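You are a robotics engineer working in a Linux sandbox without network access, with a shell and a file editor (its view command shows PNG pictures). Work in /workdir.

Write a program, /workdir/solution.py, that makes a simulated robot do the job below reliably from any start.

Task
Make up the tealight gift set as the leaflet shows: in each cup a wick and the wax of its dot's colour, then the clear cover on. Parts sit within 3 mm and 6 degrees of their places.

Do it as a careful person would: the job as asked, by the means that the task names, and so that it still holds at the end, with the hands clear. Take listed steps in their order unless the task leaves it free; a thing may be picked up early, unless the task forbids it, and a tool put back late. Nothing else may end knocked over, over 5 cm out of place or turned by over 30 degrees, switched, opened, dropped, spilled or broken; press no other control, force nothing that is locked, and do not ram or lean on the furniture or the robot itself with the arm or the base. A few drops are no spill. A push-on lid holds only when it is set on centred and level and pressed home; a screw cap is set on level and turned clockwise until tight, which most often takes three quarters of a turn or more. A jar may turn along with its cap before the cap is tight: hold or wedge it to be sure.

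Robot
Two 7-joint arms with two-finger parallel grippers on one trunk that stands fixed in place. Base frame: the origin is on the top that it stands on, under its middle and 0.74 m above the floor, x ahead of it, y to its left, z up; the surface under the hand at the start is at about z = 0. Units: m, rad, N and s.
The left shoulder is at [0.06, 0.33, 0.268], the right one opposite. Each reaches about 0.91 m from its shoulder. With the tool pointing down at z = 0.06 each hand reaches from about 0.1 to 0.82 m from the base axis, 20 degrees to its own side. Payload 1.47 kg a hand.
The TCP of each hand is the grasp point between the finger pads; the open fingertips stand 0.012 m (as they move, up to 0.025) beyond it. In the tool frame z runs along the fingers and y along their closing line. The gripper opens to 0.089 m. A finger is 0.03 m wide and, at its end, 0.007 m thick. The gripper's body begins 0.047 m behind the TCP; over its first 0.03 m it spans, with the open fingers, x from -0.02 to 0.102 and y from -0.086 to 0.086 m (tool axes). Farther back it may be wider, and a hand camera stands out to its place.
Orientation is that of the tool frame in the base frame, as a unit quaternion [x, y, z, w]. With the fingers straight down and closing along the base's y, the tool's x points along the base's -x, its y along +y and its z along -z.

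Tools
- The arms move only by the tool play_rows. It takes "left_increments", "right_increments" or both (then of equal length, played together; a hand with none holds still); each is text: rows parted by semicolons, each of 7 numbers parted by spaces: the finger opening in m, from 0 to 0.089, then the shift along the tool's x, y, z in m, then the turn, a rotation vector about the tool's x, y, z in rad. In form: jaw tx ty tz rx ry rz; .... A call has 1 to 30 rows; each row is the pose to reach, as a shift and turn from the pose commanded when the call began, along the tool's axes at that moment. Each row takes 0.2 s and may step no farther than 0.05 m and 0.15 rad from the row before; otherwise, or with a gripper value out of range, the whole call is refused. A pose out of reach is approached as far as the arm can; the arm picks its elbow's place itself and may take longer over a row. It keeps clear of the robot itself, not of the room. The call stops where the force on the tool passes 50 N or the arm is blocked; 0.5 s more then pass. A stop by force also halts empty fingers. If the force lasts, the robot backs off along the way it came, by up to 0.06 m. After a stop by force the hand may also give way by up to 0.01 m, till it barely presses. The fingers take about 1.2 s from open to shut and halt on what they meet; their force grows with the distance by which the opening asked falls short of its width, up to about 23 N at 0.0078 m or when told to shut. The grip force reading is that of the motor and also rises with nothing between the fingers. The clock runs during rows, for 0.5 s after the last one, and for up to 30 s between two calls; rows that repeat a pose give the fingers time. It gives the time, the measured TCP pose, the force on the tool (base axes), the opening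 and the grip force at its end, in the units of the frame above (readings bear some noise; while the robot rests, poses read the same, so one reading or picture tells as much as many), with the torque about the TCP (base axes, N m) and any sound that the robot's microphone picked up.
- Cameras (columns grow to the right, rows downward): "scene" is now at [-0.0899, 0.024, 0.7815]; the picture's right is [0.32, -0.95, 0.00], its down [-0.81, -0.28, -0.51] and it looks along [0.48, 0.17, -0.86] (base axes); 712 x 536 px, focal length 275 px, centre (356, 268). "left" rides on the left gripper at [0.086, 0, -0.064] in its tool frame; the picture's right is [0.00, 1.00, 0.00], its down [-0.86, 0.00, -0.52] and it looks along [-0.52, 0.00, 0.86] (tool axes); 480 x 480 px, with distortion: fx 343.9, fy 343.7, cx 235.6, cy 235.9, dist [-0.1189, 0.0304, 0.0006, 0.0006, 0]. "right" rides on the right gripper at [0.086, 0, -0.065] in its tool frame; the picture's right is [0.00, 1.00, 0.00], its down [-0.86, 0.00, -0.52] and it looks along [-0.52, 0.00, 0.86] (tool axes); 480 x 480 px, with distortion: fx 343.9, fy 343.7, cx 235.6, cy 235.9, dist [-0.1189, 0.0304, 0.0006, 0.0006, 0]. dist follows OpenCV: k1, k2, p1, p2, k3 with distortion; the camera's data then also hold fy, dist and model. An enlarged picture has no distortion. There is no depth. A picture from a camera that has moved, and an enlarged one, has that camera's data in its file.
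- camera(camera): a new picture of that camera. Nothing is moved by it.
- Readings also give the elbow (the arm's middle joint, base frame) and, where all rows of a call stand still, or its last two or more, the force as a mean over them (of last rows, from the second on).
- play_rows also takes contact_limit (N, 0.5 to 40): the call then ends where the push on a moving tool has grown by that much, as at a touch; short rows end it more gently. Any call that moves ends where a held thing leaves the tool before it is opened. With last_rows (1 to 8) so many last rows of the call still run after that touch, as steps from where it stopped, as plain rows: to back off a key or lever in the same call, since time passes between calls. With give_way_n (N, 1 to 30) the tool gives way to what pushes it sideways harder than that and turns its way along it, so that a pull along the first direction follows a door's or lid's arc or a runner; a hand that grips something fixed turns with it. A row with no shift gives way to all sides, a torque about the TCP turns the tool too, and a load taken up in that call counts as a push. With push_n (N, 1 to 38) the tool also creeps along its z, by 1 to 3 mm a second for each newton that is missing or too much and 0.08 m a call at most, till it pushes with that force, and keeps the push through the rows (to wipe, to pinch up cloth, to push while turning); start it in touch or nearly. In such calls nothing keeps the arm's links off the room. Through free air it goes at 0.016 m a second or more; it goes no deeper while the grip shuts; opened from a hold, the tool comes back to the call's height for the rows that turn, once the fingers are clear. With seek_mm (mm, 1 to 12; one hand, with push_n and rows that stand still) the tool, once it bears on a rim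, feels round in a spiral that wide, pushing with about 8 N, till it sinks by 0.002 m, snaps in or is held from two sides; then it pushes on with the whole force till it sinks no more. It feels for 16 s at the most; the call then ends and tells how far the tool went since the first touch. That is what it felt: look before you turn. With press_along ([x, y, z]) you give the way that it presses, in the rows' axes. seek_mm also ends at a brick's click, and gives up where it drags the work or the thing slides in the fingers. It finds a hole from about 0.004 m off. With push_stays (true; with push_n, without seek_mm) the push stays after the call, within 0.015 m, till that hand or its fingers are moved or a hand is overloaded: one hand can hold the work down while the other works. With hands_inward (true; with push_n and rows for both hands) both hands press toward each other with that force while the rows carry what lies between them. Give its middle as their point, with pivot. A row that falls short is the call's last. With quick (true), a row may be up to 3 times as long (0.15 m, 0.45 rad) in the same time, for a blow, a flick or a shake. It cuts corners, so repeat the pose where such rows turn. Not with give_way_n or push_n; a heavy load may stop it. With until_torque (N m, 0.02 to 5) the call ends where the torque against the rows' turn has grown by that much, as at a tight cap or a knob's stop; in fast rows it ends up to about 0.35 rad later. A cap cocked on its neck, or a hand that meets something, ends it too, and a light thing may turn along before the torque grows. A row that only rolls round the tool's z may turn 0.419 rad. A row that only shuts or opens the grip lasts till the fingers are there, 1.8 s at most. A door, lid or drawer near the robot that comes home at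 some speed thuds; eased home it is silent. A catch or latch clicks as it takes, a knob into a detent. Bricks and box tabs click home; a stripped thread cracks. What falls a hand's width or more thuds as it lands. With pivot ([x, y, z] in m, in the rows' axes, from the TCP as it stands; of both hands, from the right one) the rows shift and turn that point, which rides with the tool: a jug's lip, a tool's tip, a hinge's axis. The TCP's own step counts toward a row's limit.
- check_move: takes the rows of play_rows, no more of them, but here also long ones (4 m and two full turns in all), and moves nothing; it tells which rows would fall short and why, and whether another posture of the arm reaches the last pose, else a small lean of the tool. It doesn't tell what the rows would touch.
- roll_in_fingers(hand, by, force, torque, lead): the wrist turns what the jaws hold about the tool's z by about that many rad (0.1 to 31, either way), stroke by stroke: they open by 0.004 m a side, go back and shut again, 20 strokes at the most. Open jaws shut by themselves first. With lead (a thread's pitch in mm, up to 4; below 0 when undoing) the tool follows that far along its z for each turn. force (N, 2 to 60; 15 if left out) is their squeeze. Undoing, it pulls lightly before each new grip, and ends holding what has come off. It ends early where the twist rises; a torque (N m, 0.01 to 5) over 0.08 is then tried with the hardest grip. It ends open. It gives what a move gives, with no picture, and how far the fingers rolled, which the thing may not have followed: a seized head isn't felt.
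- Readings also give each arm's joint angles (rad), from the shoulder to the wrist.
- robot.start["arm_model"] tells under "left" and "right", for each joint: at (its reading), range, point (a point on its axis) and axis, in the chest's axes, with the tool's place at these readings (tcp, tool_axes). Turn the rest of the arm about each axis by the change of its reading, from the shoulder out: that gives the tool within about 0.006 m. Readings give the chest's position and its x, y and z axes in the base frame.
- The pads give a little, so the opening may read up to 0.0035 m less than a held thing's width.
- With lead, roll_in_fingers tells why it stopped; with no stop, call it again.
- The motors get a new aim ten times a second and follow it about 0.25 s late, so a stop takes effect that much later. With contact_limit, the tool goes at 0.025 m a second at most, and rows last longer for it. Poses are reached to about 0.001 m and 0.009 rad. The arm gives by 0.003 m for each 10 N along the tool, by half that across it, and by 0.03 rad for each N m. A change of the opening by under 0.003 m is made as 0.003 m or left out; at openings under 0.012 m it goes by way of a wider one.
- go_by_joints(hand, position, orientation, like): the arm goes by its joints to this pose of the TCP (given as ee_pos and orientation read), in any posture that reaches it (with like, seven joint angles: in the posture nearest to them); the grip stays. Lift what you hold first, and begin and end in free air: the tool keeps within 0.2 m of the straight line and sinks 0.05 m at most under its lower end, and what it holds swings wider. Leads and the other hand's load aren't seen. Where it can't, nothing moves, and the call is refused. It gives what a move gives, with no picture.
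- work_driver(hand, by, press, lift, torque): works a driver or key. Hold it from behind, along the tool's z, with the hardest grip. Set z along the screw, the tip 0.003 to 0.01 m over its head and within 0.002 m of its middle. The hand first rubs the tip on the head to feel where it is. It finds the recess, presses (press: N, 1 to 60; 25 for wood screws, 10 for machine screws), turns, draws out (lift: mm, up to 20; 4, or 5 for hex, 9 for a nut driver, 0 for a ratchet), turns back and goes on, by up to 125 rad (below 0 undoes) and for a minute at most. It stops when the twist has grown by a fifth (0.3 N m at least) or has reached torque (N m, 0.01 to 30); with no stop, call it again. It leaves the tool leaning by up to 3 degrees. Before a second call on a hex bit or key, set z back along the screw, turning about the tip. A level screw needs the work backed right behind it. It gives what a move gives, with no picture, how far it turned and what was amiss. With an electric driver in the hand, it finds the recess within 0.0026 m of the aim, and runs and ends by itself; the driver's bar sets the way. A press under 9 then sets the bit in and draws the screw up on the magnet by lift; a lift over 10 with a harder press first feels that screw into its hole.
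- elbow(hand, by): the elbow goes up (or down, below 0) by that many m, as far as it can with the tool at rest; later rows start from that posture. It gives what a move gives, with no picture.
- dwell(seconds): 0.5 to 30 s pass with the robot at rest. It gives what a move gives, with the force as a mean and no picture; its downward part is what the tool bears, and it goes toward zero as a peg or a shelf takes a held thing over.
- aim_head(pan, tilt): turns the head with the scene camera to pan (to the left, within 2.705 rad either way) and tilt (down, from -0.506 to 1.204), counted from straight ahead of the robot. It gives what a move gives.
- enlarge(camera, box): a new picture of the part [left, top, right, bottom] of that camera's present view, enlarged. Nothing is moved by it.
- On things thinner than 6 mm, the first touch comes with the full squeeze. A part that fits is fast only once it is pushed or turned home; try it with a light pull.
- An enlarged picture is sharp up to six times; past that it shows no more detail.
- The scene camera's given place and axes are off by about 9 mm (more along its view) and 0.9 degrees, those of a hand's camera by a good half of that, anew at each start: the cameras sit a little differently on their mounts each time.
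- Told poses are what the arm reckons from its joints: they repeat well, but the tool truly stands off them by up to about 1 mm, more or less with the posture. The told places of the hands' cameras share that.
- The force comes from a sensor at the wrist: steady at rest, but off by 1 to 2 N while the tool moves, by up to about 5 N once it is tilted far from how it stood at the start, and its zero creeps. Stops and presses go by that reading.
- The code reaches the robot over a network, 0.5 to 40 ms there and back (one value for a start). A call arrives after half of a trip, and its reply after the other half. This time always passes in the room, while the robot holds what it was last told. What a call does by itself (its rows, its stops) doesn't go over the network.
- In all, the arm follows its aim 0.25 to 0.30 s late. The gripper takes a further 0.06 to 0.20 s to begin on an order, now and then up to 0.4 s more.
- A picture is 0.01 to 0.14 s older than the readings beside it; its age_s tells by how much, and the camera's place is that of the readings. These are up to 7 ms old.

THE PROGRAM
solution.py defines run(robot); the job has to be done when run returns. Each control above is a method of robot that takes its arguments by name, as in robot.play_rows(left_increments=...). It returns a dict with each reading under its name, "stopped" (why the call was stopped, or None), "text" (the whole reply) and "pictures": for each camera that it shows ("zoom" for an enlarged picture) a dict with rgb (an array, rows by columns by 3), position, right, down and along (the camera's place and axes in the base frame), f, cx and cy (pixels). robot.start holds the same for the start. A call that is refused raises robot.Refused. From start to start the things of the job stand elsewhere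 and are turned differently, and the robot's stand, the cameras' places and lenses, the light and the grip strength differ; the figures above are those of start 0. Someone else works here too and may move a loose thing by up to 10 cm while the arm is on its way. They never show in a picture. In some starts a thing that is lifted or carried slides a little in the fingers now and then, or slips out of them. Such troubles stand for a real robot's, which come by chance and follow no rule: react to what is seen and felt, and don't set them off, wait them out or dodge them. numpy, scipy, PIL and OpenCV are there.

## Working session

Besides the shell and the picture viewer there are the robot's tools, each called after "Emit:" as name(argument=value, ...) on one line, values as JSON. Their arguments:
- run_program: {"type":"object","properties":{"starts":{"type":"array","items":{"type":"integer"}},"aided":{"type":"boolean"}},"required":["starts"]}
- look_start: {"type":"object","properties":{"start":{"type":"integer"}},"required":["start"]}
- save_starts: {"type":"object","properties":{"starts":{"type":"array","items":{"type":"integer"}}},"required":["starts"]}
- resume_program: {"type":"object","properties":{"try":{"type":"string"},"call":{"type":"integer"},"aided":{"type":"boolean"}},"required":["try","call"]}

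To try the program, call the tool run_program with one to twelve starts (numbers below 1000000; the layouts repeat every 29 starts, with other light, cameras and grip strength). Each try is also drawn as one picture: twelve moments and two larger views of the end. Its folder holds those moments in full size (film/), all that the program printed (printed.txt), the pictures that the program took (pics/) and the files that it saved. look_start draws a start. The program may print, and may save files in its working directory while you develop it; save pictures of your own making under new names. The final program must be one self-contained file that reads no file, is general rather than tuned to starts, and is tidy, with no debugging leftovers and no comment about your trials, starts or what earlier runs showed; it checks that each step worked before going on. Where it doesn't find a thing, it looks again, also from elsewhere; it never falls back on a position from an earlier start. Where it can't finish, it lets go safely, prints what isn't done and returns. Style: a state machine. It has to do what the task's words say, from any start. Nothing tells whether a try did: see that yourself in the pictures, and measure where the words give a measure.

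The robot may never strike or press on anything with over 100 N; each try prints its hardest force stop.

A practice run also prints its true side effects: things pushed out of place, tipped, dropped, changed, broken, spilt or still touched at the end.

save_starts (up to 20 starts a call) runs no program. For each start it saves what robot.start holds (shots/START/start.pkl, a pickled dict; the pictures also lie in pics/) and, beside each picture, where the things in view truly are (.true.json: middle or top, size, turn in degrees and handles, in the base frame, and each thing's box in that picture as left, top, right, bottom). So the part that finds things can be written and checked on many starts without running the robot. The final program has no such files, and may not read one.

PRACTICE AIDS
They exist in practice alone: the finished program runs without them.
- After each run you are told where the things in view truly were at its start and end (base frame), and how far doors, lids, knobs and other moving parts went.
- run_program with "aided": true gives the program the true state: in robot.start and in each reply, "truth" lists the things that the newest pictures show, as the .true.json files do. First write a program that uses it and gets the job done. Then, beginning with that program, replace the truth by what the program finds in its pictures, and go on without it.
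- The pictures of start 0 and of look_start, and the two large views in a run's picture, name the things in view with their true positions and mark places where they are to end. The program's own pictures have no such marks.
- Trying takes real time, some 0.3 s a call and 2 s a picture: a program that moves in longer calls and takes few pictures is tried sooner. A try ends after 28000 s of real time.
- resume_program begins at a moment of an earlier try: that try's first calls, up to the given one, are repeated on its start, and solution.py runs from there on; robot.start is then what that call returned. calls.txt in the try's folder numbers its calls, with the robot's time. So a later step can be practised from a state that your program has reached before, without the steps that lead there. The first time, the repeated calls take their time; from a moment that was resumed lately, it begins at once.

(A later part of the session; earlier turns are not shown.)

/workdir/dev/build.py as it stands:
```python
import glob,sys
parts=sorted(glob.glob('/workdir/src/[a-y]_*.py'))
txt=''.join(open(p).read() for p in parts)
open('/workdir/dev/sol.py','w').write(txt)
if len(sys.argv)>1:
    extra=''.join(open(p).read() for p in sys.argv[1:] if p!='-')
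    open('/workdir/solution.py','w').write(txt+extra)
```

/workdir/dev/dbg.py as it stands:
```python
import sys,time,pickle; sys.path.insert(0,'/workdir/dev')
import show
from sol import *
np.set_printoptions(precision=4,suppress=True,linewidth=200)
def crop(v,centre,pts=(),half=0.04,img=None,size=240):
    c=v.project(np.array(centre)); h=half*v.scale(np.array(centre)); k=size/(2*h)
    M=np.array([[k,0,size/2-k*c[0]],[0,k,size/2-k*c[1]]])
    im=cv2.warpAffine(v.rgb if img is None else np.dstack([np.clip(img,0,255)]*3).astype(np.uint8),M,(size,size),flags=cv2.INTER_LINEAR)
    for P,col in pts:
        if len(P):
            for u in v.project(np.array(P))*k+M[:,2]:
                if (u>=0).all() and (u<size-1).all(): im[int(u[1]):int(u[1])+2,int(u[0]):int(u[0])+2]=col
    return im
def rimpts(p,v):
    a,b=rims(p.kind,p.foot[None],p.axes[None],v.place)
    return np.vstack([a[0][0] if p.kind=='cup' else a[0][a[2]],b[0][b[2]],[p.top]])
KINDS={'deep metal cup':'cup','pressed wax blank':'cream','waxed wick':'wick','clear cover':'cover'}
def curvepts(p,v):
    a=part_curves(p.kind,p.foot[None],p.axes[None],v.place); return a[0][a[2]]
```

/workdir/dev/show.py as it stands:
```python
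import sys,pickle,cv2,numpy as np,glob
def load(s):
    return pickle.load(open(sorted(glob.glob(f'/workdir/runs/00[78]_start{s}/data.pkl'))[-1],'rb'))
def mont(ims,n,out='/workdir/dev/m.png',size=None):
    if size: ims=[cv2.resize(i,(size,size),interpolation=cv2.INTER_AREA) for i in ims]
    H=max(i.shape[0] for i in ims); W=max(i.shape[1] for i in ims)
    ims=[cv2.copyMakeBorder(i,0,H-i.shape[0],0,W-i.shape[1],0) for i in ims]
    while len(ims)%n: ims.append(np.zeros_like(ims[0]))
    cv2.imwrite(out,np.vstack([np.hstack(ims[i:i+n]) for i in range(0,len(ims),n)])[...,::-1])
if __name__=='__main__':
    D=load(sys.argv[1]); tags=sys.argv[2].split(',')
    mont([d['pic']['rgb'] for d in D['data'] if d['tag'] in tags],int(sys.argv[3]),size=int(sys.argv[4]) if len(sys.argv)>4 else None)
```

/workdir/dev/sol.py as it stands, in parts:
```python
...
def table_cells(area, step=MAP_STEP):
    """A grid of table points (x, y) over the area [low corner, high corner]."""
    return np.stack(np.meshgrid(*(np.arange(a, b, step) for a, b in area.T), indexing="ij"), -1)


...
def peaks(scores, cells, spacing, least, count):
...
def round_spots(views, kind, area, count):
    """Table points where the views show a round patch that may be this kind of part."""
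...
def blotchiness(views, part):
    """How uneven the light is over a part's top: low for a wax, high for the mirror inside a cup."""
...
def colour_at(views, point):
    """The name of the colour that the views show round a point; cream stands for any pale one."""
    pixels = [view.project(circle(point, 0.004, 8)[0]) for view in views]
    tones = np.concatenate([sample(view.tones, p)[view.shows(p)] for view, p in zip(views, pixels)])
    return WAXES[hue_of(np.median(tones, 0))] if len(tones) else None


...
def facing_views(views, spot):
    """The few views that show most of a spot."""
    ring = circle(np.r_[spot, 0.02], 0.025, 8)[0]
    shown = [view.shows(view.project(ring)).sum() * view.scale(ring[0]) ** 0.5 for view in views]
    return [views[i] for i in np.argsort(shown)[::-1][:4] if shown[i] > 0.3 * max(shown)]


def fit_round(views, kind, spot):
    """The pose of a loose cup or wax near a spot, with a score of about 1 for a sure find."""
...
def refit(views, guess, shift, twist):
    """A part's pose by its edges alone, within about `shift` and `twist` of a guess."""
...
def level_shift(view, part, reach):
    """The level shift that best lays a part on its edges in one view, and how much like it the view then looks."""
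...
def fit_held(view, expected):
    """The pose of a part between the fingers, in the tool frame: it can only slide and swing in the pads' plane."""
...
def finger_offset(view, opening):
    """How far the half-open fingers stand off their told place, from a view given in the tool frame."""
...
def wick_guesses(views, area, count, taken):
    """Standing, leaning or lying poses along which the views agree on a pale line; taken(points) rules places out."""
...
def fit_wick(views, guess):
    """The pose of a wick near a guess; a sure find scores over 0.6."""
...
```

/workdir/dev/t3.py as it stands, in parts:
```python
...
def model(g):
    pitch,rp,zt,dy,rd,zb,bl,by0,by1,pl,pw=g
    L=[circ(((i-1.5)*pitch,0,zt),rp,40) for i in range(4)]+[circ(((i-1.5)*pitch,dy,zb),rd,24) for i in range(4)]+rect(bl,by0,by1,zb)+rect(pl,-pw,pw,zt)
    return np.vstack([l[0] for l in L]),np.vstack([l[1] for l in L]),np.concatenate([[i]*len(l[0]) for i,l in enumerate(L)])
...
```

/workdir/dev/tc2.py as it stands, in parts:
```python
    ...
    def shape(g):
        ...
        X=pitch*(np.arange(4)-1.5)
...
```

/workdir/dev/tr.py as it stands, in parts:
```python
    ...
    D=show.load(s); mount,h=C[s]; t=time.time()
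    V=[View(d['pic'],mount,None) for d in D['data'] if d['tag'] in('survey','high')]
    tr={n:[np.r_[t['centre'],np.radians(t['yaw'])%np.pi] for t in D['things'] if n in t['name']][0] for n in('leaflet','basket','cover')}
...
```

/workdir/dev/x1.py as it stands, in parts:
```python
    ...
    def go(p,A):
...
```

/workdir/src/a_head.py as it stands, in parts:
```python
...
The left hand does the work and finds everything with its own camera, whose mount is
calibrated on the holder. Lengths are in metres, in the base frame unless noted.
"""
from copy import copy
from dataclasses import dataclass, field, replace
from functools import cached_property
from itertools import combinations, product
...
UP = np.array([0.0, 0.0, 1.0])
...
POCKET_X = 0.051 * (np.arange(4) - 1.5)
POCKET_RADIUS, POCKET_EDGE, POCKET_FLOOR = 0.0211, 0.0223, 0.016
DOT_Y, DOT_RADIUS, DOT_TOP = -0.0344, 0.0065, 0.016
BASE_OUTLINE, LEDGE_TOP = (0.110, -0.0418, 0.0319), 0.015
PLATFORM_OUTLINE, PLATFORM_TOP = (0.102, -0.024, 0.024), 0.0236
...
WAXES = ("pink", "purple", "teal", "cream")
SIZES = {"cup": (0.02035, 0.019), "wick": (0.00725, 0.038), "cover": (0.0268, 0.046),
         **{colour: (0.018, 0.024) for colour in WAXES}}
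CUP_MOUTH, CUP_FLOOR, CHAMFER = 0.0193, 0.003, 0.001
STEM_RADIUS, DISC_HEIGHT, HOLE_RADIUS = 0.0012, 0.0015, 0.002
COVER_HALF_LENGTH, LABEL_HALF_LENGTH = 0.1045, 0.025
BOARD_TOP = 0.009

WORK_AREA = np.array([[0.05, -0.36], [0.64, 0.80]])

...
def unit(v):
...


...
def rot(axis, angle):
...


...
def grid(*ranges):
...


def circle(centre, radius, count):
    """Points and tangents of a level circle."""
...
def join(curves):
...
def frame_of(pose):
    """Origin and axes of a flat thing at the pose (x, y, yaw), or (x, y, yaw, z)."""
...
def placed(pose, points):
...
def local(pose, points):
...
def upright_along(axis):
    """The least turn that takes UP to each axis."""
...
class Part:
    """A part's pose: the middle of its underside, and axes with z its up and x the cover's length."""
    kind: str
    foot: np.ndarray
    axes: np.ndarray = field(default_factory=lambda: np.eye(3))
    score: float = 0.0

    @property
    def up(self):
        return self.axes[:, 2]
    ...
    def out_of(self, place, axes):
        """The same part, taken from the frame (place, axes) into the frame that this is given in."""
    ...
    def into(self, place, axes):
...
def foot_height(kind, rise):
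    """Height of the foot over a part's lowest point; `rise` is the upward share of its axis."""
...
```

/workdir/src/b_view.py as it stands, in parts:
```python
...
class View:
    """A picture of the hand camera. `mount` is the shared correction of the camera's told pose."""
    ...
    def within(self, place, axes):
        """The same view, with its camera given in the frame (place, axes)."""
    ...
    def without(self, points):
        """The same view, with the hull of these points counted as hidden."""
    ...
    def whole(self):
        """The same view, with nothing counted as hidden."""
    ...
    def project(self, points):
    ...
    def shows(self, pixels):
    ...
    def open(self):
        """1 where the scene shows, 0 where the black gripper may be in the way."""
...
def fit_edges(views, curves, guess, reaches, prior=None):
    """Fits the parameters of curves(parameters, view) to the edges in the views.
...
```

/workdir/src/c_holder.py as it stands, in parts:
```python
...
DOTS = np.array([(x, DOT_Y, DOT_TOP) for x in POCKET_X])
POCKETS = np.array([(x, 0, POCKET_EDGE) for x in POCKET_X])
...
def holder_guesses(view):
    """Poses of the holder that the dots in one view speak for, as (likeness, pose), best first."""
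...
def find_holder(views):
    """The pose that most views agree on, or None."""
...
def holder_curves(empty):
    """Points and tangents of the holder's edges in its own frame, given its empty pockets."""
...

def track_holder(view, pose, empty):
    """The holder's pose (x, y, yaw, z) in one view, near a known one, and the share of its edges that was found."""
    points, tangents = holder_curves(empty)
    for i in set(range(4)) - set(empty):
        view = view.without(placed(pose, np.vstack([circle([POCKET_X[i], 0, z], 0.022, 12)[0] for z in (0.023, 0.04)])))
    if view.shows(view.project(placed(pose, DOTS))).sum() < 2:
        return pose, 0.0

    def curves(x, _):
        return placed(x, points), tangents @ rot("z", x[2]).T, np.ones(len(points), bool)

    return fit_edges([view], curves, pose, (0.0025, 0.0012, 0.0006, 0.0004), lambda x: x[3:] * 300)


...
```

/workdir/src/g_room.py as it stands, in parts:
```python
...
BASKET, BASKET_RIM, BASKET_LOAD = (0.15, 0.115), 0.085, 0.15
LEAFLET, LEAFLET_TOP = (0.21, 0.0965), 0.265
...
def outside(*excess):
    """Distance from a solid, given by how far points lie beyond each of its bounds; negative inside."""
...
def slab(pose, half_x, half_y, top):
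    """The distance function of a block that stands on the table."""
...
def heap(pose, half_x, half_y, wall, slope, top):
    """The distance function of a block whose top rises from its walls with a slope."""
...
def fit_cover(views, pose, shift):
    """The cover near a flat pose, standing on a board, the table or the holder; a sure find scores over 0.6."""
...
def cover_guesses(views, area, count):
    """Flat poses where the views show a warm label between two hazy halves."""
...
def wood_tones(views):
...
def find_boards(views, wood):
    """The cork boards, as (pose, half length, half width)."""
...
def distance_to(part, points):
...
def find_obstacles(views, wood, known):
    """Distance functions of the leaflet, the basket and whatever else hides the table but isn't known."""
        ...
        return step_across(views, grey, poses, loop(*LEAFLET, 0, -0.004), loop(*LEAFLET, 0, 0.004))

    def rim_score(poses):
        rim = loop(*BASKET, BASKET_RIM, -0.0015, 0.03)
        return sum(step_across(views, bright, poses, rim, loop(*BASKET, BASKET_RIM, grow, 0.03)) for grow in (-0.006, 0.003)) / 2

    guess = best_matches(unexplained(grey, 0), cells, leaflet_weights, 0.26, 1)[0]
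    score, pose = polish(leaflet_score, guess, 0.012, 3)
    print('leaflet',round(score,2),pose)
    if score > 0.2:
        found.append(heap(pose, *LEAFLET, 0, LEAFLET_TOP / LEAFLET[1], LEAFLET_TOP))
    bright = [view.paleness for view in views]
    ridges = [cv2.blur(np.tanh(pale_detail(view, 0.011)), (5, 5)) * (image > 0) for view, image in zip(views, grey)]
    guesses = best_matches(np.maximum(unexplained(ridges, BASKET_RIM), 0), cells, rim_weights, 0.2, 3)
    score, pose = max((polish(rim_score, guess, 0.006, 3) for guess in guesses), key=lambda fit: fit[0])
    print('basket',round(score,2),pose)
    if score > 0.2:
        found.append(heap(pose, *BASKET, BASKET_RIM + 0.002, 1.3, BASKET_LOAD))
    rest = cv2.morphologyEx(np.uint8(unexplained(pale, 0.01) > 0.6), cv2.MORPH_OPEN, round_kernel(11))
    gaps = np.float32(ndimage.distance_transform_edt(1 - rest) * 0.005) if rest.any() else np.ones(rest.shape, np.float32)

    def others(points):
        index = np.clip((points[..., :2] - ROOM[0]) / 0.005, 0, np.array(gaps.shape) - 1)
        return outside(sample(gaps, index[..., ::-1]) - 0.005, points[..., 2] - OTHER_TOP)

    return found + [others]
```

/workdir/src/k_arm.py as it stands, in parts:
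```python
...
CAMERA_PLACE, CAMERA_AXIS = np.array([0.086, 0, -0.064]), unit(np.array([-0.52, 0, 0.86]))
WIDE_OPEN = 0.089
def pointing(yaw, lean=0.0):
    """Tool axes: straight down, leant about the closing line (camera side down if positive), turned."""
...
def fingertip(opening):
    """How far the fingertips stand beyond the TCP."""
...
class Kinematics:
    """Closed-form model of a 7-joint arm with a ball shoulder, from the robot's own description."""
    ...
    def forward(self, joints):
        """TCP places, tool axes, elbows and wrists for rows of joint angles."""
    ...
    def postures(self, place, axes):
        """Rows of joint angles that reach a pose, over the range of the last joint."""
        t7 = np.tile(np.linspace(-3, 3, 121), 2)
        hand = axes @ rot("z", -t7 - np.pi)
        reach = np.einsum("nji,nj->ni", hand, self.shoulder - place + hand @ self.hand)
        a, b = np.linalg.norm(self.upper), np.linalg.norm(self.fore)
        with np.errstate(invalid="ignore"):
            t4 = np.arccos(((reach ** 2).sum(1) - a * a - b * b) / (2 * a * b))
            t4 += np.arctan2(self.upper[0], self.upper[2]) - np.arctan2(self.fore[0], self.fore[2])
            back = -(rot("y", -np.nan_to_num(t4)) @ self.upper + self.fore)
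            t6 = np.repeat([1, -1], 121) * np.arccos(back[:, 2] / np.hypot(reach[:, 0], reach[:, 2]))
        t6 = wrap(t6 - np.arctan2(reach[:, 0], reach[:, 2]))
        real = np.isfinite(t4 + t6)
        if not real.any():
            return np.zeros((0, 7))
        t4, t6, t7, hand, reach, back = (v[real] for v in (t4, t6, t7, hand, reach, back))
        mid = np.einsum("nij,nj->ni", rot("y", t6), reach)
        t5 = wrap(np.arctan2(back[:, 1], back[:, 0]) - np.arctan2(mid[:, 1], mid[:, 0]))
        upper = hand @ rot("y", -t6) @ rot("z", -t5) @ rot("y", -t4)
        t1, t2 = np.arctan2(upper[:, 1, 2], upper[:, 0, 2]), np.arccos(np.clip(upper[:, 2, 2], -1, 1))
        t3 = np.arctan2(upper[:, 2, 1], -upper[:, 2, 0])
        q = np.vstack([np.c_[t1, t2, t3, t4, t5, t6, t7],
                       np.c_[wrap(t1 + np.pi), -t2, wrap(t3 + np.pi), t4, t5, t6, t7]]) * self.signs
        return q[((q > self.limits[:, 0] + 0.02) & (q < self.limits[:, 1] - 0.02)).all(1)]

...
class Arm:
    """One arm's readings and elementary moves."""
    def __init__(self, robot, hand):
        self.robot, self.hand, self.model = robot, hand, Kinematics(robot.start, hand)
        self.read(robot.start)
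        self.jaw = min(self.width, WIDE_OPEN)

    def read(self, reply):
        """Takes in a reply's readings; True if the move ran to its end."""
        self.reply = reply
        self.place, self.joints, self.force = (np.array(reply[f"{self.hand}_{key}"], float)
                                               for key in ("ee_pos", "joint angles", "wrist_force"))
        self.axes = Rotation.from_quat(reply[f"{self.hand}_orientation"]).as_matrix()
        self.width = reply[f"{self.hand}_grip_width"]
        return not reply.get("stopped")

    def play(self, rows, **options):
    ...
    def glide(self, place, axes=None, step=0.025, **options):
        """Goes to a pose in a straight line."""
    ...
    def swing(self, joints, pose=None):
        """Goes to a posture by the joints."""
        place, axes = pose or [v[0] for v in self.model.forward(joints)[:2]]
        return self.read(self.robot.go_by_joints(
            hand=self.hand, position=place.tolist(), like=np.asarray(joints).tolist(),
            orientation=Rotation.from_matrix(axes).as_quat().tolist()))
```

View /workdir/dev/m.png

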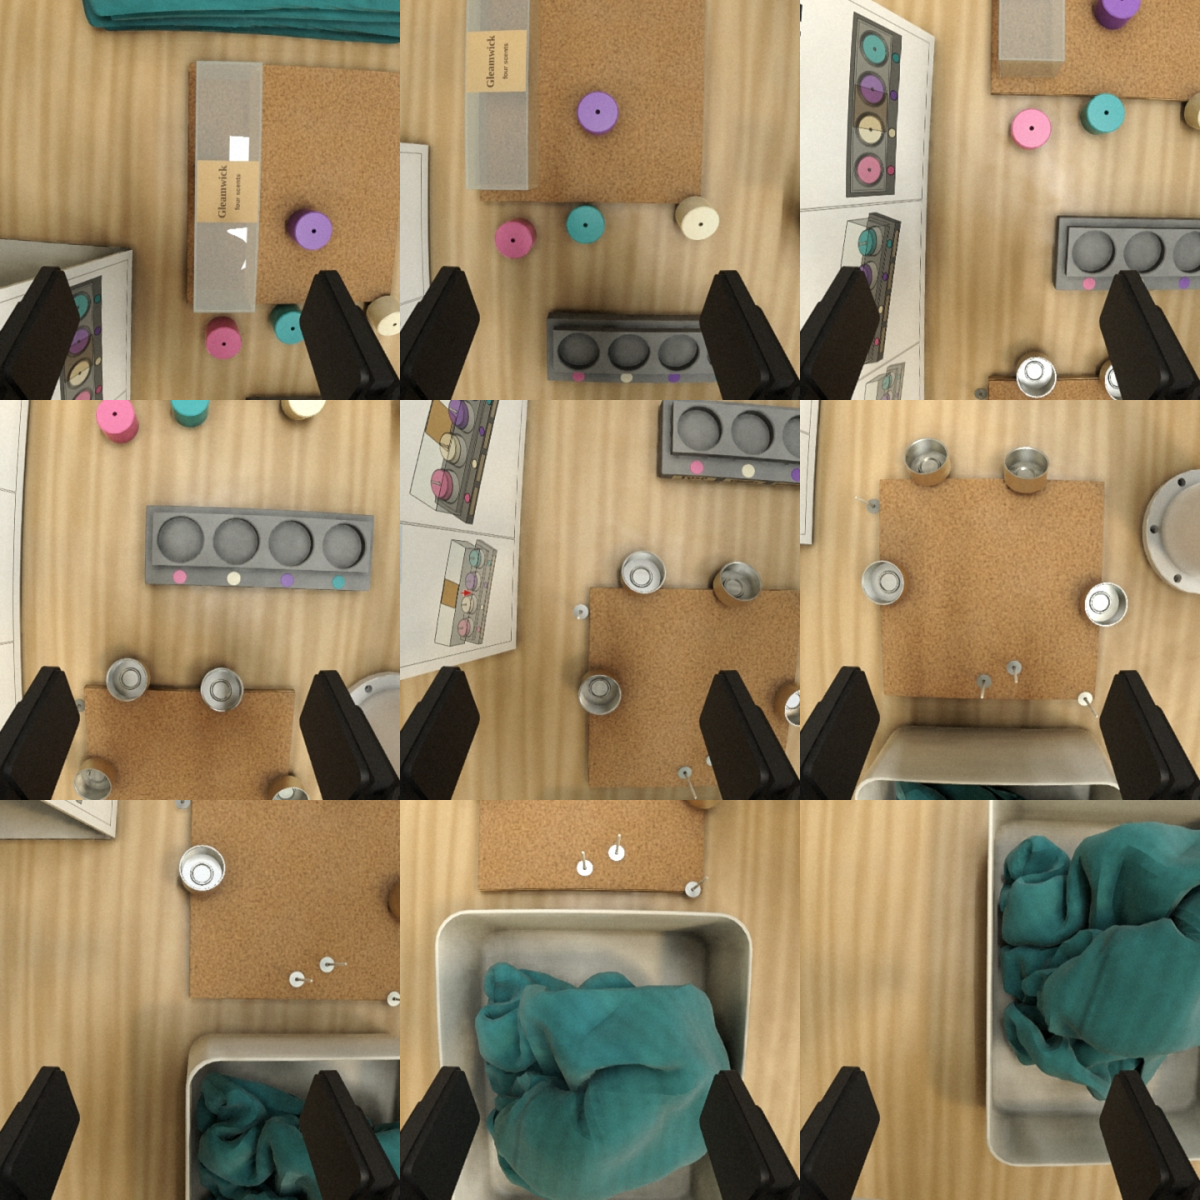

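```bash
cd /workdir; sed -i "s/in('survey','high')\]/in('survey',)]/" dev/tr.py; python3 dev/build.py; python3 dev/tr.py 2>&1 | cut -c1-160; cp dev/m.png dev/m1.png; python3 - <<'E'
import sys; sys.path.insert(0,'dev')
import show,numpy as np,cv2
ims=[]
for s in (1,22):
    D=show.load(s)
    for d in D['data']:
        if d['tag'] in('half','closed'):
            im=d['pic']['rgb']; im=(255*(im/255.)**0.45).astype(np.uint8); ims.append(im)
show.mont(ims,4,size=400)
E
ls runs/00[3-6]_start0
```

```text
--- 1 [0.606 0.092 0.133 1.588] [0.32  0.64  0.043 1.571] [ 0.401 -0.185  0.032  1.571]
cover [0.762 0.349 0.138] [ 0.4   -0.183  0.032] 1.5742932692307705 2.6
leaflet 0.48 [0.609 0.092 1.577]
basket 0.67 [0.319 0.641 1.573]
8.8
--- 9 [0.594 0.114 0.133 1.449] [0.32  0.64  0.043 1.571] [ 0.406 -0.21   0.032  0.035]
cover [0.694 0.171 0.224] [ 0.406 -0.211  0.032] 0.023062500000000007 2.4
leaflet 0.51 [0.598 0.114 1.454]
basket 0.65 [0.318 0.639 1.573]
8.7
--- 10 [0.529 0.275 0.133 1.536] [0.27  0.79  0.043 1.571] [ 0.35  -0.026  0.032  1.571]
cover [0.839 0.219 0.154] [ 0.349 -0.027  0.032] 1.5714807692307706 2.6
leaflet 0.62 [0.531 0.277 1.543]
basket 0.51 [0.269 0.789 1.572]
8.3
--- 11 [0.537 0.282 0.133 1.466] [0.27  0.79  0.043 1.571] [0.34  0.047 0.032 1.553]
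cover [0.857 0.262 0.584] [0.339 0.046 0.032] 1.5534807692307708 2.4
leaflet 0.62 [0.54  0.282 1.459]
basket 0.5 [0.268 0.788 1.574]
8.8
--- 13 [0.532 0.15  0.133 1.501] [0.27  0.74  0.043 1.571] [ 0.35  -0.077  0.032  1.606]
cover [0.835 0.192 0.229] [ 0.35  -0.078  0.032] 1.5988750000000016 1.9
leaflet 0.62 [0.536 0.146 1.492]
basket 0.58 [0.27  0.739 1.574]
7.0
--- 15 [0.608 0.354 0.133 1.606] [0.32  0.84  0.043 1.571] [0.412 0.02  0.032 1.571]
cover [0.837 0.246 0.234] [0.413 0.02  0.032] 1.5669807692307707 2.4
leaflet 0.46 [0.612 0.354 1.592]
basket 0.49 [0.32  0.839 1.569]
7.7
--- 21 [0.545 0.165 0.133 1.484] [0.27  0.79  0.043 1.571] [ 0.351 -0.035  0.032  1.571]
cover [0.838 0.208 0.181] [ 0.352 -0.036  0.032] 1.5720432692307704 2.1
leaflet 0.62 [0.55  0.164 1.477]
basket 0.51 [0.27  0.789 1.567]
7.3
--- 22 [0.546 0.134 0.133 1.518] [0.27  0.69  0.043 1.571] [ 0.351 -0.135  0.032  1.571]
cover [0.792 0.325 0.185] [ 0.351 -0.133  0.032] 1.5681057692307707 1.9
leaflet 0.61 [0.55  0.134 1.523]
basket 0.61 [0.27  0.691 1.569]
7.5
--- 24 [0.58  0.255 0.133 1.518] [0.32  0.79  0.043 1.571] [ 0.401 -0.035  0.032  1.571]
cover [0.828 0.193 0.178] [ 0.402 -0.033  0.032] 1.5697932692307708 2.3
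leaflet 0.57 [0.584 0.257 1.527]
basket 0.54 [0.32  0.792 1.572]
7.9
--- 25 [0.556 0.106 0.133 1.641] [0.27  0.64  0.043 1.571] [ 0.351 -0.185  0.032  1.571]
cover [0.747 0.295 0.354] [ 0.35  -0.182  0.032] 1.5681057692307707 2.1
leaflet 0.58 [0.559 0.109 1.645]
basket 0.64 [0.27  0.641 1.571]
7.9
--- 27 [0.584 0.194 0.133 1.518] [0.32  0.79  0.043 1.571] [ 0.401 -0.035  0.032  1.571]
cover [0.826 0.236 0.26 ] [ 0.401 -0.035  0.032] 1.5714807692307706 2.4
leaflet 0.53 [0.588 0.193 1.524]
basket 0.53 [0.321 0.79  1.573]
7.4
--- 28 [0.594 0.058 0.133 1.588] [0.32  0.64  0.043 1.571] [ 0.397 -0.175  0.032  1.518]
cover [0.766 0.37  0.235] [ 0.396 -0.177  0.032] 1.529067307692309 2.0
leaflet 0.56 [0.595 0.056 1.591]
basket 0.64 [0.319 0.638 1.573]
7.4
runs/003_start0:
calls.txt
cover.pkl
cover_right.png
cup.pkl
cup_left.png
cups.pkl
cups_left.png
cupz.pkl
cupz_zoom.png
film
film.png
holder.pkl
holder2.pkl
holder2_left.png
holder2z.pkl
holder2z_zoom.png
holder_left.png
holderz.pkl
holderz_zoom.png
leaf.pkl
leaf_zoom.png
leafh.pkl
leafh_right.png
leafhz.pkl
leafhz2.pkl
leafhz2_zoom.png
leafhz_zoom.png
pics
printed.txt
s0.pkl
s0_scene.png
solution.py
wax.pkl
wax_right.png
waxz.pkl
waxz_zoom.png
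wick.pkl
wick_left.png
wickz.pkl
wickz_zoom.png

runs/004_start0:
cal0.pkl
cal0.png
cal1.pkl
cal1.png
cal2.pkl
cal2.png
cal3.pkl
cal3.png
cal4.pkl
cal4.png
cal5.pkl
cal5.png
cal6.pkl
cal6.png
cal7.pkl
cal7.png
cal8.pkl
cal8.png
cal9.pkl
cal9.png
calls.txt
calz1.pkl
calz1.png
calz10.pkl
calz10.png
calz2.pkl
calz2.png
calz3.pkl
calz3.png
calz4.pkl
calz4.png
calz5.pkl
calz5.png
calz6.pkl
calz6.png
calz7.pkl
calz7.png
calz8.pkl
calz8.png
calz9.pkl
calz9.png
closed.pkl
closed.png
closedz.pkl
closedz.png
film
film.png
pics
printed.txt
solution.py

runs/005_start0:
calls.txt
film
film.png
pics
printed.txt
side.pkl
side.png
sidez.pkl
sidez.png
solution.py
under.pkl
under.png
under2.pkl
under2.png
under2z.pkl
under2z.png
under3.pkl
under3.png
underz.pkl
underz.png
wax_in.pkl
wax_in.png
wax_inz.pkl
wax_inz.png
wax_pre.pkl
wax_pre.png

runs/006_start0:
calls.txt
film
film.png
pics
printed.txt
solution.py
under.pkl
under.png
under2.pkl
under2.png
under2z.pkl
under2z.png
underz.pkl
underz.png
```

View /workdir/dev/m.png

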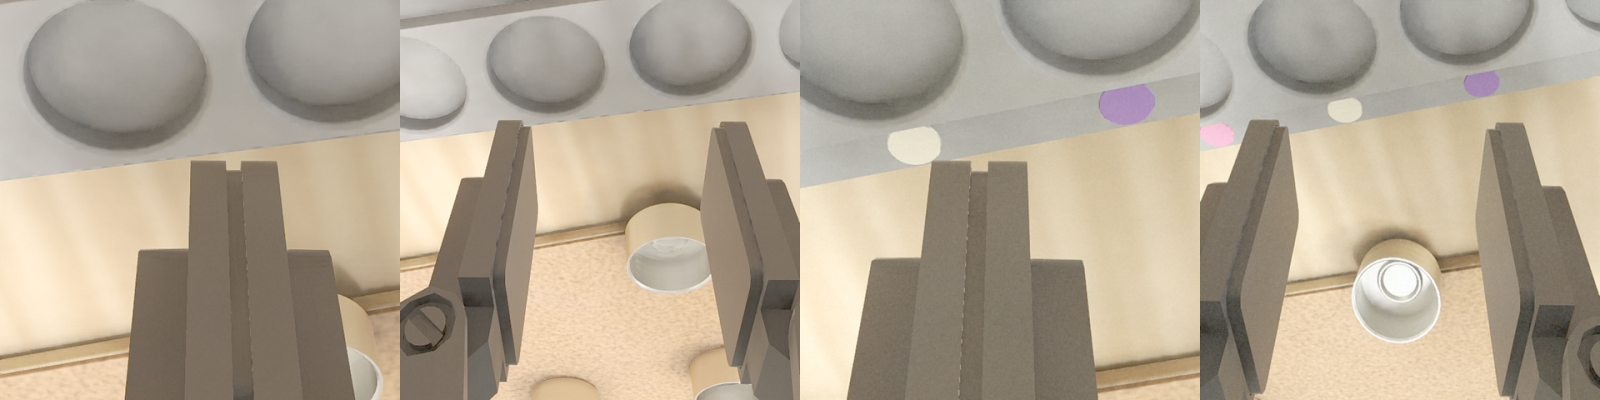

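```bash
cd /workdir; cp -r src dev/src_bak1
python3 - <<'E'
import re
def sub(f,a,b):
    s=open(f).read(); assert s.count(a)==1,(f,a,s.count(a)); open(f,'w').write(s.replace(a,b))
sub('src/g_room.py',"    print('leaflet',round(score,2),pose)\n","")
sub('src/g_room.py',"    print('basket',round(score,2),pose)\n","")
sub('src/g_room.py',"found.append(heap(pose, *LEAFLET, 0, LEAFLET_TOP / LEAFLET[1], LEAFLET_TOP))",
 "found.append(heap(pose, *np.add(LEAFLET, 0.007), 0, LEAFLET_TOP / LEAFLET[1], LEAFLET_TOP + 0.01))")
sub('src/g_room.py',"found.append(heap(pose, *BASKET, BASKET_RIM + 0.002, 1.3, BASKET_LOAD))",
 "found.append(heap(pose, *np.add(BASKET, 0.001), BASKET_RIM + 0.002, 1.3, BASKET_LOAD))")
sub('src/a_head.py',"WORK_AREA = np.array([[0.05, -0.36], [0.64, 0.80]])","WORK_AREA = np.array([[0.05, -0.40], [0.64, 0.80]])")
sub('src/k_arm.py',"""        self.robot, self.hand, self.model = robot, hand, Kinematics(robot.start, hand)
""","""        self.robot, self.hand, self.model = robot, hand, Kinematics(robot.start, hand)
        self.offset = np.zeros(3)
""")
sub('src/k_arm.py',"""    \"\"\"One arm's readings and elementary moves.\"\"\"""","""    \"\"\"One arm's readings and elementary moves; `offset` is how far its fingers stand off the told TCP.\"\"\"""")
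sub('src/k_arm.py',"""        self.reply = reply
        self.place, self.joints, self.force = (np.array(reply[f"{self.hand}_{key}"], float)
                                               for key in ("ee_pos", "joint angles", "wrist_force"))
        self.axes = Rotation.from_quat(reply[f"{self.hand}_orientation"]).as_matrix()
        self.width = reply[f"{self.hand}_grip_width"]
""","""        self.axes = Rotation.from_quat(reply[f"{self.hand}_orientation"]).as_matrix()
        self.place = reply[f"{self.hand}_ee_pos"] + self.axes @ self.offset
        self.joints, self.width = np.array(reply[f"{self.hand}_joint angles"]), reply[f"{self.hand}_grip_width"]
""")
sub('src/k_arm.py',"position=place.tolist()","position=(place - axes @ self.offset).tolist()")
sub('src/c_holder.py','''def track_holder(view, pose, empty):
    """The holder's pose (x, y, yaw, z) in one view, near a known one, and the share of its edges that was found."""
    points, tangents = holder_curves(empty)
    for i in set(range(4)) - set(empty):
        view = view.without(placed(pose, np.vstack([circle([POCKET_X[i], 0, z], 0.022, 12)[0] for z in (0.023, 0.04)])))
    if view.shows(view.project(placed(pose, DOTS))).sum() < 2:
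        return pose, 0.0
''','''def track_holder(views, pose, empty, reach=0.0025):
    """The holder's pose (x, y, yaw, z) near a known one, and the share of its edges that was found."""
    points, tangents = holder_curves(empty)
    for i in set(range(4)) - set(empty):
        filling = placed(pose, np.vstack([circle([POCKET_X[i], 0, z], 0.022, 12)[0] for z in (0.023, 0.04)]))
        views = [view.without(filling) for view in views]
''')
sub('src/c_holder.py',"fit_edges([view], curves, pose, (0.0025, 0.0012, 0.0006, 0.0004), lambda x: x[3:] * 300)","fit_edges(views, curves, pose, (reach, 0.0012, 0.0006, 0.0005), lambda x: x[3:] * 300)")
E
cat > src/l_plan.py <<'E'


# ---------------------------------------------------------------- the scene and its clearance

ROBOT_COLUMNS = ((0.06, 0.33, 0.07), (-0.02, 0.0, 0.08), (0.06, -0.33, 0.09))
EMPTY_PALM = np.zeros((0, 4))


def hand_spheres(opening):
    """Rows (x, y, z, radius) of spheres that enclose the hand, in the tool frame."""
    half, tip = opening / 2, fingertip(opening)
    side = np.vstack([
        grid([-0.0142, 0.0142], [half + 0.001, half + 0.006], [tip - 0.001], [0.0005]),
        grid(np.linspace(-0.0115, 0.0115, 5), [half + 0.0035], tip - np.arange(0.0036, 0.02, 0.005), [0.0036]),
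        grid([-0.009, 0, 0.009], [half + 0.0065], tip - np.array([0.0255, 0.033, 0.0405]), [0.0065]),
        np.linspace([0, half + 0.013, tip - 0.05, 0.014], [0, half + 0.028, -0.062, 0.017], 4),
        [[0, 0.02, -0.067, 0.023], [0.075, 0.015, -0.09, 0.032], [0, 0.025, -0.11, 0.044], [-0.06, 0.015, -0.13, 0.032]]])
    middle = np.vstack([grid(np.linspace(0.03, 0.085, 4), [0], [-0.066], [0.022]), grid([0], [0], [-0.16, -0.2, -0.24], [0.052])])
    return np.vstack([side, side * [1, -1, 1, 1], middle])


def part_spheres(part):
    """Spheres that enclose a part."""
    radius, height = SIZES[part.kind]
    along = np.linspace(-0.08, 0.08, 5) if part.kind == "cover" else np.zeros(1)
    return np.c_[part.middle + np.outer(along, part.axes[:, 0]), np.full(len(along), np.hypot(radius, height / 2))]


def hull_points(part):
    """Points whose hull holds a part, with a little to spare."""
    radius, height = SIZES[part.kind]
    if part.kind == "cover":
        points = grid(*(np.array([-1, 1]) * (half + 0.002) for half in (COVER_HALF_LENGTH, radius)), [0, height])
    else:
        points = np.vstack([circle(UP * z, radius + 0.002, 12)[0] for z in (-0.002, height)])
    return points @ part.axes.T + part.foot


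def columns(points):
    return np.min([np.hypot(points[..., 0] - x, points[..., 1] - y) - radius for x, y, radius in ROBOT_COLUMNS], 0)


def unexplored(points):
    """What may stand on the table before it has been looked at."""
    return points[..., 2] - 0.17


@dataclass
class Scene:
    """What is known of the table. Seated parts are kept by their step, in the holder's frame."""
    holder: np.ndarray = None
    boards: list = field(default_factory=list)
    obstacles: list = field(default_factory=lambda: [unexplored])
    loose: list = field(default_factory=list)
    seated: dict = field(default_factory=dict)

    def parts(self):
        return self.loose + [part.out_of(*frame_of(self.holder)) for part in self.seated.values()]

    def empty_pockets(self):
        return [i for i in range(4) if ("cup", i) not in self.seated]

    def to_holder(self, points):
        u, v, z = np.moveaxis(local(self.holder, points), -1, 0)
        return np.min([outside(np.abs(u) - half, np.maximum(low - v, v - high), z - top)
                       for (half, low, high), top in ((BASE_OUTLINE, DOT_TOP), (PLATFORM_OUTLINE, PLATFORM_TOP))], 0)

    def to_ground(self, points):
        return np.min([points[..., 2]] + [slab(*board, BOARD_TOP)(points) for board in self.boards], 0)

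    def known(self, without=None):
        """Distance functions of the robot's stand, the holder and the parts."""
        parts = [partial(distance_to, part) for part in self.parts() if part is not without]
        return [columns] + parts + ([] if self.holder is None else [self.to_holder])

    def crowding(self, spheres, places, axes, scale, without=None):
        """For each pose of the tool, a cost that is 1 for each thing touched and soars beyond that."""
        centres = spheres[:, :3] @ axes.transpose(0, 2, 1) + places[:, None]
        middle = centres.mean(1)
        extent = np.linalg.norm(centres - middle[:, None], axis=2).max(initial=0) + spheres[:, 3].max() + 5 * scale
        cost = np.zeros(len(places))
        for solid in [self.to_ground] + self.obstacles + self.known(without):
            near = solid(middle) < extent
            if near.any():
                gap = (solid(centres[near]) - spheres[:, 3]).min(1)
                cost[near] += np.exp(-np.maximum(gap, 0) / scale) + 2000 * np.maximum(-gap, 0)
        return cost

    def free_spots(self):
        """A few roomy, level places within easy reach, as rows (x, y, z); those on a board come first."""
        cells = table_cells(np.array([[0.24, -0.12], [0.46, 0.62]]))
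        low, high = (np.dstack([cells, np.full(cells.shape[:2], z)]) for z in (-1.0, 0.03))
        inside = np.max([np.full(cells.shape[:2], -1.0)] + [-slab(*board, BOARD_TOP)(low) for board in self.boards], 0)
        room = np.min([solid(high) for solid in self.obstacles + self.known()], 0)
        merit = np.minimum(room, 0.1) + 0.02 * (inside > 0) + 0.1 * np.minimum(np.abs(inside), 0.06)
        spots = np.reshape(peaks(merit * (np.abs(inside) > 0.025), cells, 0.05, 0.04, 6), (-1, 2))
        return np.c_[spots, BOARD_TOP * (self.to_ground(np.c_[spots, np.full(len(spots), 0.005)]) < 0)]


# ---------------------------------------------------------------- planning

PINCH_WIDTH = {"cup": 0.0403, "wick": 0.0023, "cover": 0.053, **dict.fromkeys(WAXES, 0.0357)}
APPROACH, SEAT_SLACK = 0.05, 0.003
MOST_LEAN, MOST_SEAT_LEAN, MOST_COST = 1.2, 0.55, 9.0
RELAY_COST, LYING_WICK = 1.5, 1.73


def approach_opening(kind):
    return PINCH_WIDTH[kind] + 0.012


def release_opening(kind):
    return max(PINCH_WIDTH[kind] + 0.005, 0.012)


def grips(kind):
    """Ways to hold a part, as its poses in the tool frame with their cost as score, cheapest first.

    A grip pinches the part's axis at some depth under its top, at some inset from the fingertips
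    and some offset across the pads, with the part leant in the pads' plane.
    """
    depths, insets, offsets, leans = [0.006, 0.003, 0.0095], [0.004], [0, -0.007, 0.007], np.arange(-11, 12) * 0.15
    if kind == "wick":
        depths, insets, offsets = np.arange(0.008, 0.029, 0.004), [0.004, 0.0025], [0, -0.006, 0.006, -0.012, 0.012]
        leans = np.arange(-13, 14) * 0.15
    elif kind == "cover":
        depths, offsets, leans = [0.016], [0], np.arange(-3, 4) * 0.15
    radius, height = SIZES[kind]
    tip, found = fingertip(PINCH_WIDTH[kind]), []
    for lean, axes in zip(leans, pointing(0, leans).transpose(0, 2, 1)):
        for depth, inset, offset in product(depths, insets, offsets):
            foot = [offset, 0, tip - inset] - axes[:, 2] * (height - depth)
            disc = foot + axes[:, 2] * DISC_HEIGHT + np.outer([-radius, 0, radius], axes[:, 0])
            if kind != "wick" or outside(np.abs(disc[:, 0]) - 0.015, disc[:, 2] - tip).min() > 0.002:
                cost = 0.6 * abs(lean) + 30 * abs(offset) + 25 * abs(depth - depths[0]) + 300 * (insets[0] - inset)
                found.append(Part(kind, foot, axes, cost))
    return sorted(found, key=lambda grip: grip.score)


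def spun(part):
    """Feet and axes of the poses that are the same as a part's; in the first its y is level."""
    if part.kind == "cover":
        axes = part.axes @ rot("z", np.array([0, np.pi]))
    else:
        spins = np.linspace(0, 2 * np.pi, 24, endpoint=False)
        axes = rot("z", np.arctan2(part.up[1], part.up[0])) @ rot("y", part.tilt) @ rot("z", spins)
    return np.tile(part.foot, (len(axes), 1)), axes


@dataclass
class Pose:
    """A pose of the tool, a posture that reaches it, and the cost of choosing it."""
    place: np.ndarray
    axes: np.ndarray
    joints: np.ndarray = None
    cost: float = np.inf


class Planner:
    """Chooses grips, viewpoints and routes. Poses that led to a setback are shunned afterwards."""

    def __init__(self, model, scene):
        self.model, self.scene, self.shunned = model, scene, []

    def forearm_cost(self, joints):
        _, _, elbows, wrists = self.model.forward(joints)
        points = np.linspace(wrists, elbows, 6, axis=1)
        gaps = np.min([solid(points) for solid in self.scene.obstacles], 0).min(1) - 0.06
        return np.exp(-np.maximum(gaps, 0) / 0.015) + 500 * np.maximum(-gaps, 0)

    def easiest(self, places, axes, costs, bound=MOST_COST):
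        """The cheapest of some poses once the arm's strain is added; its cost is infinite if none will do."""
        best = Pose(None, None)
        for pose in self.shunned:
            costs = costs + 1.5 * np.exp(-((places - pose.place) ** 2).sum(1) / 0.03 ** 2 - ((axes - pose.axes) ** 2).sum((1, 2)) / 0.3)
        for i in np.argsort(costs):
            if costs[i] >= min(bound, best.cost):
                break
            joints, strain = self.model.best(places[i], axes[i])
            cost = costs[i] + 0.1 * strain
            if cost < min(bound, best.cost):
                cost += self.forearm_cost(joints)[0]
            if cost < min(bound, best.cost):
                best = Pose(places[i], axes[i], joints, cost)
        return best

    def holding(self, feet, axes, grip, spheres, without=None):
        """Places, axes and costs of the tool poses that hold a part, with this grip, at each of its poses."""
        tools = axes @ grip.axes.T
        places = feet - tools @ grip.foot
        lean = np.arccos(np.clip(-tools[:, 2, 2], -1, 1))
        costs, usable = np.full(len(feet), np.inf), lean < MOST_LEAN
        costs[usable] = 0.7 * lean[usable] ** 2 + self.scene.crowding(spheres, places[usable], tools[usable], 0.004, without)
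        return places, tools, costs

    def seating(self, seat, grip, bound=MOST_COST):
        """The tool's pose that sets a held part on its seat."""
        if np.arccos(np.clip(-grip.up[2], -1, 1)) > MOST_SEAT_LEAN:
            return Pose(None, None)
        feet, axes = spun(seat)
        places, tools, costs = self.holding(feet + UP * SEAT_SLACK, axes, grip, hand_spheres(release_opening(grip.kind)))
        facing_off = tools[:, :, 0] @ (placed(self.scene.holder, np.zeros(3)) - seat.foot) * -3
        return self.easiest(places - UP * SEAT_SLACK, tools, costs + np.maximum(facing_off, 0), bound)

    def setting_down(self, spots, grip, bound=MOST_COST):
        """The tool's pose that leaves a held part on a free spot: so that it stands up, or else lying with room round it."""
        safe = {"wick": 0.42, "cover": 0.0}.get(grip.kind, 0.7)
        lying = {"wick": LYING_WICK, "cover": 0.0}.get(grip.kind, np.pi / 2)
        tilts = np.unique(np.r_[np.linspace(-safe, safe, 7), -lying, lying])
        spot, yaw, tilt = grid(range(len(spots)), np.linspace(0, 2 * np.pi, 12, endpoint=False), tilts).T
        axes = rot("z", yaw) @ rot("y", tilt)
        feet = spots[spot.astype(int)] - axes[:, :, 2] * SIZES[grip.kind][1] / 2
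        feet[:, 2] = spots[spot.astype(int), 2] + foot_height(grip.kind, np.cos(tilt)) + 0.001
        places, tools, costs = self.holding(feet, axes, grip, hand_spheres(release_opening(grip.kind)))
        costs += 0.05 * spot + np.where(np.abs(tilt) > safe, 3.0, 0.6 * (tilt / max(safe, 0.1)) ** 2)
        return self.easiest(places - UP * 0.001, tools, costs, bound)

    def picking(self, part, seat):
        """The tool's pose that takes a part such that it can go on to its seat, if need be by way of a free spot."""
        hand = hand_spheres(approach_opening(part.kind))
        spheres, poses, spots = np.vstack([hand, hand - [0, 0, APPROACH, 0]]), spun(part), self.scene.free_spots()
        best, bound = Pose(None, None), 2 * MOST_COST
        for grip in grips(part.kind):
            left = bound - grip.score
            pose = self.easiest(*self.holding(*poses, grip, spheres, part), min(left, MOST_COST))
            if pose.cost < left:
                left = min(left - pose.cost, MOST_COST)
                onward = self.seating(seat, grip, left).cost
                if not np.isfinite(onward) and left > RELAY_COST and (part.tilt > 0.1 or not np.isfinite(best.cost)):
                    onward = RELAY_COST + self.setting_down(spots, grip, left - RELAY_COST).cost + MOST_COST / 2 * (part.tilt < 0.1)
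                if grip.score + pose.cost + onward < bound:
                    best, bound = pose, grip.score + pose.cost + onward
        return best

    def viewpoint(self, point, spheres, now, earlier=(), distance=0.2, yaws=None, leans=(0.0, 0.3)):
        """A pose from which the camera sees a point, and from another side than the earlier views did."""
        yaws = np.linspace(0, 2 * np.pi, 12, endpoint=False) if yaws is None else yaws
        yaw, lean, back, aside, ahead = grid(yaws, leans, [0, 0.04, 0.09], [0, -0.05, 0.05], [0, 0.04]).T
        axes = pointing(yaw, lean)
        sights = np.einsum("nij,nj->ni", axes, np.outer(distance + back, CAMERA_AXIS) + np.c_[ahead, aside, 0 * back])
        places = point - sights - axes @ CAMERA_PLACE
        costs = 6 * back + 4 * np.abs(aside) + 4 * ahead + 0.03 * ((axes - now.axes) ** 2).sum((1, 2))
        costs += 2 * self.scene.crowding(spheres, places, axes, 0.015)
        line = point - unit(sights)[:, None] * np.linspace(0.04, 0.16, 9)[:, None]
        costs += 3 * (np.min([solid(line) for solid in self.scene.obstacles + [columns]], 0).min(1) < 0.008)
        for view in earlier:
            costs += 3 * np.maximum(1 - np.arccos(np.clip(unit(sights) @ unit(point - view.place), -1, 1)) / 0.8, 0) ** 2
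        return self.easiest(places, axes, costs)

    def beside(self, pose, shift):
        """A pose shifted, in the posture nearest to its own; the pose itself if that is out of reach."""
        options = self.model.postures(pose.place + shift, pose.axes)
        if not len(options):
            return pose
        return replace(pose, place=pose.place + shift, joints=options[((options - pose.joints) ** 2).sum(1).argmin()])

    def route(self, start, goal, spheres):
        """The postures to pass through between two poses: straight, or higher up, or over the middle of the table."""
        def cost(route):
            steps = np.vstack([np.linspace(a, b, int(np.abs(b - a).max() / 0.05) + 3) for a, b in zip(route, route[1:])])
            crowding = self.scene.crowding(spheres, *self.model.forward(steps)[:2], 0.012) + self.forearm_cost(steps)
            return np.sum(crowding[1:] * np.abs(np.diff(steps, axis=0)).max(1)) * 10 + crowding.max() + 0.3 * len(route)

        routes = []
        for height in (0, 0.14, 0.19, 0.25, 0.32):
            ends = [self.beside(pose, UP * (height - pose.place[2])).joints if height > pose.place[2] + 0.01 else None
                    for pose in (start, goal)]
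            middle = np.array([0.32, np.clip((start.place[1] + goal.place[1]) / 2, -0.1, 0.6), max(height, 0.25)])
            home = np.r_[self.model.best(middle, pointing(np.pi))[0][:6], (start.joints[6] + goal.joints[6]) / 2]
            for way in ([ends[0], ends[1]], [ends[0], home, ends[1]]):
                routes.append([start.joints, *(q for q in way if q is not None), goal.joints])
        route = min(routes, key=cost)
        legs = [np.linspace(a, b, int(np.abs(b - a)[:6].max()) + 2)[1:] for a, b in zip(route, route[1:])]
        return np.vstack(legs)[:-1]
E
sed -i 's/from functools import cached_property/from functools import cached_property, partial/' src/a_head.py
sed -i '/^EMPTY_PALM/d' src/l_plan.py
cat > src/m_machine.py <<'E'


# ---------------------------------------------------------------- the state machine

SEAT_LEVEL = {"cup": POCKET_FLOOR, "wick": POCKET_FLOOR + CUP_FLOOR, "wax": POCKET_FLOOR + CUP_FLOOR, "cover": POCKET_FLOOR}
# For each layer: how high over its seat a part first meets something, the push in N, and how far short it may stop.
INSERTION = {"cup": (0.008, 7, 0.0035), "wick": (0.003, 2, 0.003), "wax": (0.038, 3, 0.008), "cover": (0.008, 9, 0.003)}
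HOVER_LEVEL = 0.08
FINGER_BOX = [106, 220, 366, 480]
SURE = {"cover": 0.6, "wick": 0.62, "cup": 0.6, **dict.fromkeys(WAXES, 0.6)}
MOST_SETBACKS = 8


class Setback(Exception):
    """Something didn't work out; the machine recovers and looks at the table anew."""


def require(condition, trouble):
    if not condition:
        raise Setback(trouble)


def flat_pose(part):
    return np.r_[part.foot[:2], np.arctan2(part.axes[1, 0], part.axes[0, 0])]


def settled(part):
    """A measured part, set exactly upright or exactly on its support where it nearly is."""
    if part.kind != "cover" and part.tilt < (0.25 if part.kind == "wick" else 0.1):
        part = replace(part, foot=part.middle - UP * SIZES[part.kind][1] / 2, axes=np.eye(3))
    lowest = part.foot[2] - foot_height(part.kind, part.up[2])
    level = BOARD_TOP * (lowest > BOARD_TOP / 2)
    return replace(part, foot=part.foot + UP * (level - lowest)) if abs(level - lowest) < 0.003 else part


def measure(views, guess):
    """A loose part near a guess, as the views show it."""
    if guess.kind == "cover":
        return fit_cover(views, flat_pose(guess), 0.008)
    if guess.kind == "wick":
        return settled(fit_wick(views, guess))
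    part = fit_round(views, guess.kind, guess.middle[:2])
    blotchy = blotchiness(views, part)
    if (part.kind == "cup" and blotchy < 0.04) or (part.kind == "cream" and blotchy > 0.03):
        part.score = 0.0
    return settled(part)


def candidates(views, kind, area, taken):
    """What may be loose parts of a kind within an area, likeliest first."""
    if kind == "cover":
        guesses = [Part(kind, *frame_of(pose)) for pose in cover_guesses(views, area, 3)]
    elif kind == "wick":
        guesses = wick_guesses(views, area, 14 if len(views) > 2 else 4, taken)
    else:
        guesses = [Part(kind, np.r_[spot, 0]) for spot in round_spots(views, kind, area, 3 if kind in WAXES[:3] else 10)]
    return sorted((measure(views, guess) for guess in guesses), key=lambda part: -part.score)


class Machine:
    """Each state is a method that does one thing, checks it and returns the next state."""

    def __init__(self, robot):
        self.robot, self.arm, self.scene = robot, Arm(robot, "left"), Scene()
        self.planner = Planner(self.arm.model, self.scene)
        self.mount, self.sweep, self.sweeps = np.zeros(6), [], 0
        self.colours, self.steps, self.step = None, [], None
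        self.part = self.held = self.goal = None
        self.setbacks = Counter()

    def run(self):
        state = self.make_room
        while state:
            try:
                state = state()
            except (Setback, self.robot.Refused) as trouble:
                print(f"{self.describe(self.step)}: {trouble}")
                self.setbacks[self.step] += 1
                if self.setbacks[self.step] > MOST_SETBACKS + 2:
                    break
                state = self.recover if self.setbacks[self.step] <= MOST_SETBACKS else self.finish
        undone = [self.describe(step) for step in self.steps if step not in self.scene.seated]
        print("The gift set is made up." if self.steps and not undone else f"Not done: {', '.join(undone) or 'everything'}.")

    # ---- helpers

    def describe(self, step):
        if step is None:
            return "looking round"
        return "the cover" if step[0] == "cover" else f"the {step[0]} at the {self.colours[step[1]]} dot"

    def kind(self, step):
        return self.colours[step[1]] if step[0] == "wax" else step[0]

    def seat(self, step):
        """Where a step's part belongs."""
        along = 0 if step[0] == "cover" else POCKET_X[step[1]]
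        return Part(self.kind(step), np.array([along, 0, SEAT_LEVEL[step[0]]])).out_of(*frame_of(self.scene.holder))

    def pose(self):
        return Pose(self.arm.place, self.arm.axes, self.arm.joints)

    def spheres(self, opening=None):
        """The hand as it is, or at another opening while it is empty, and its load."""
        if self.held:
            return np.vstack([hand_spheres(self.arm.width), part_spheres(self.held)])
        return hand_spheres(opening or self.arm.width)

    def snap(self, box=None):
        if box:
            return View(self.robot.enlarge(camera="left", box=box)["pictures"]["zoom"], self.mount)
        view = View(self.robot.camera(camera="left")["pictures"]["left"], self.mount)
        return view.without(hull_points(self.held.out_of(self.arm.place, self.arm.axes))) if self.held else view

    def moved(self, ran):
        require(ran, "the move was stopped")

    def travel(self, goal):
        require(goal.joints is not None, "no pose of the hand is clear and in reach")
        self.goal = goal
        for joints in self.planner.route(self.pose(), goal, self.spheres()):
            self.moved(self.arm.swing(joints))
        self.moved(self.arm.swing(goal.joints, (goal.place, goal.axes)))

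    def view_from(self, pose):
        self.travel(pose)
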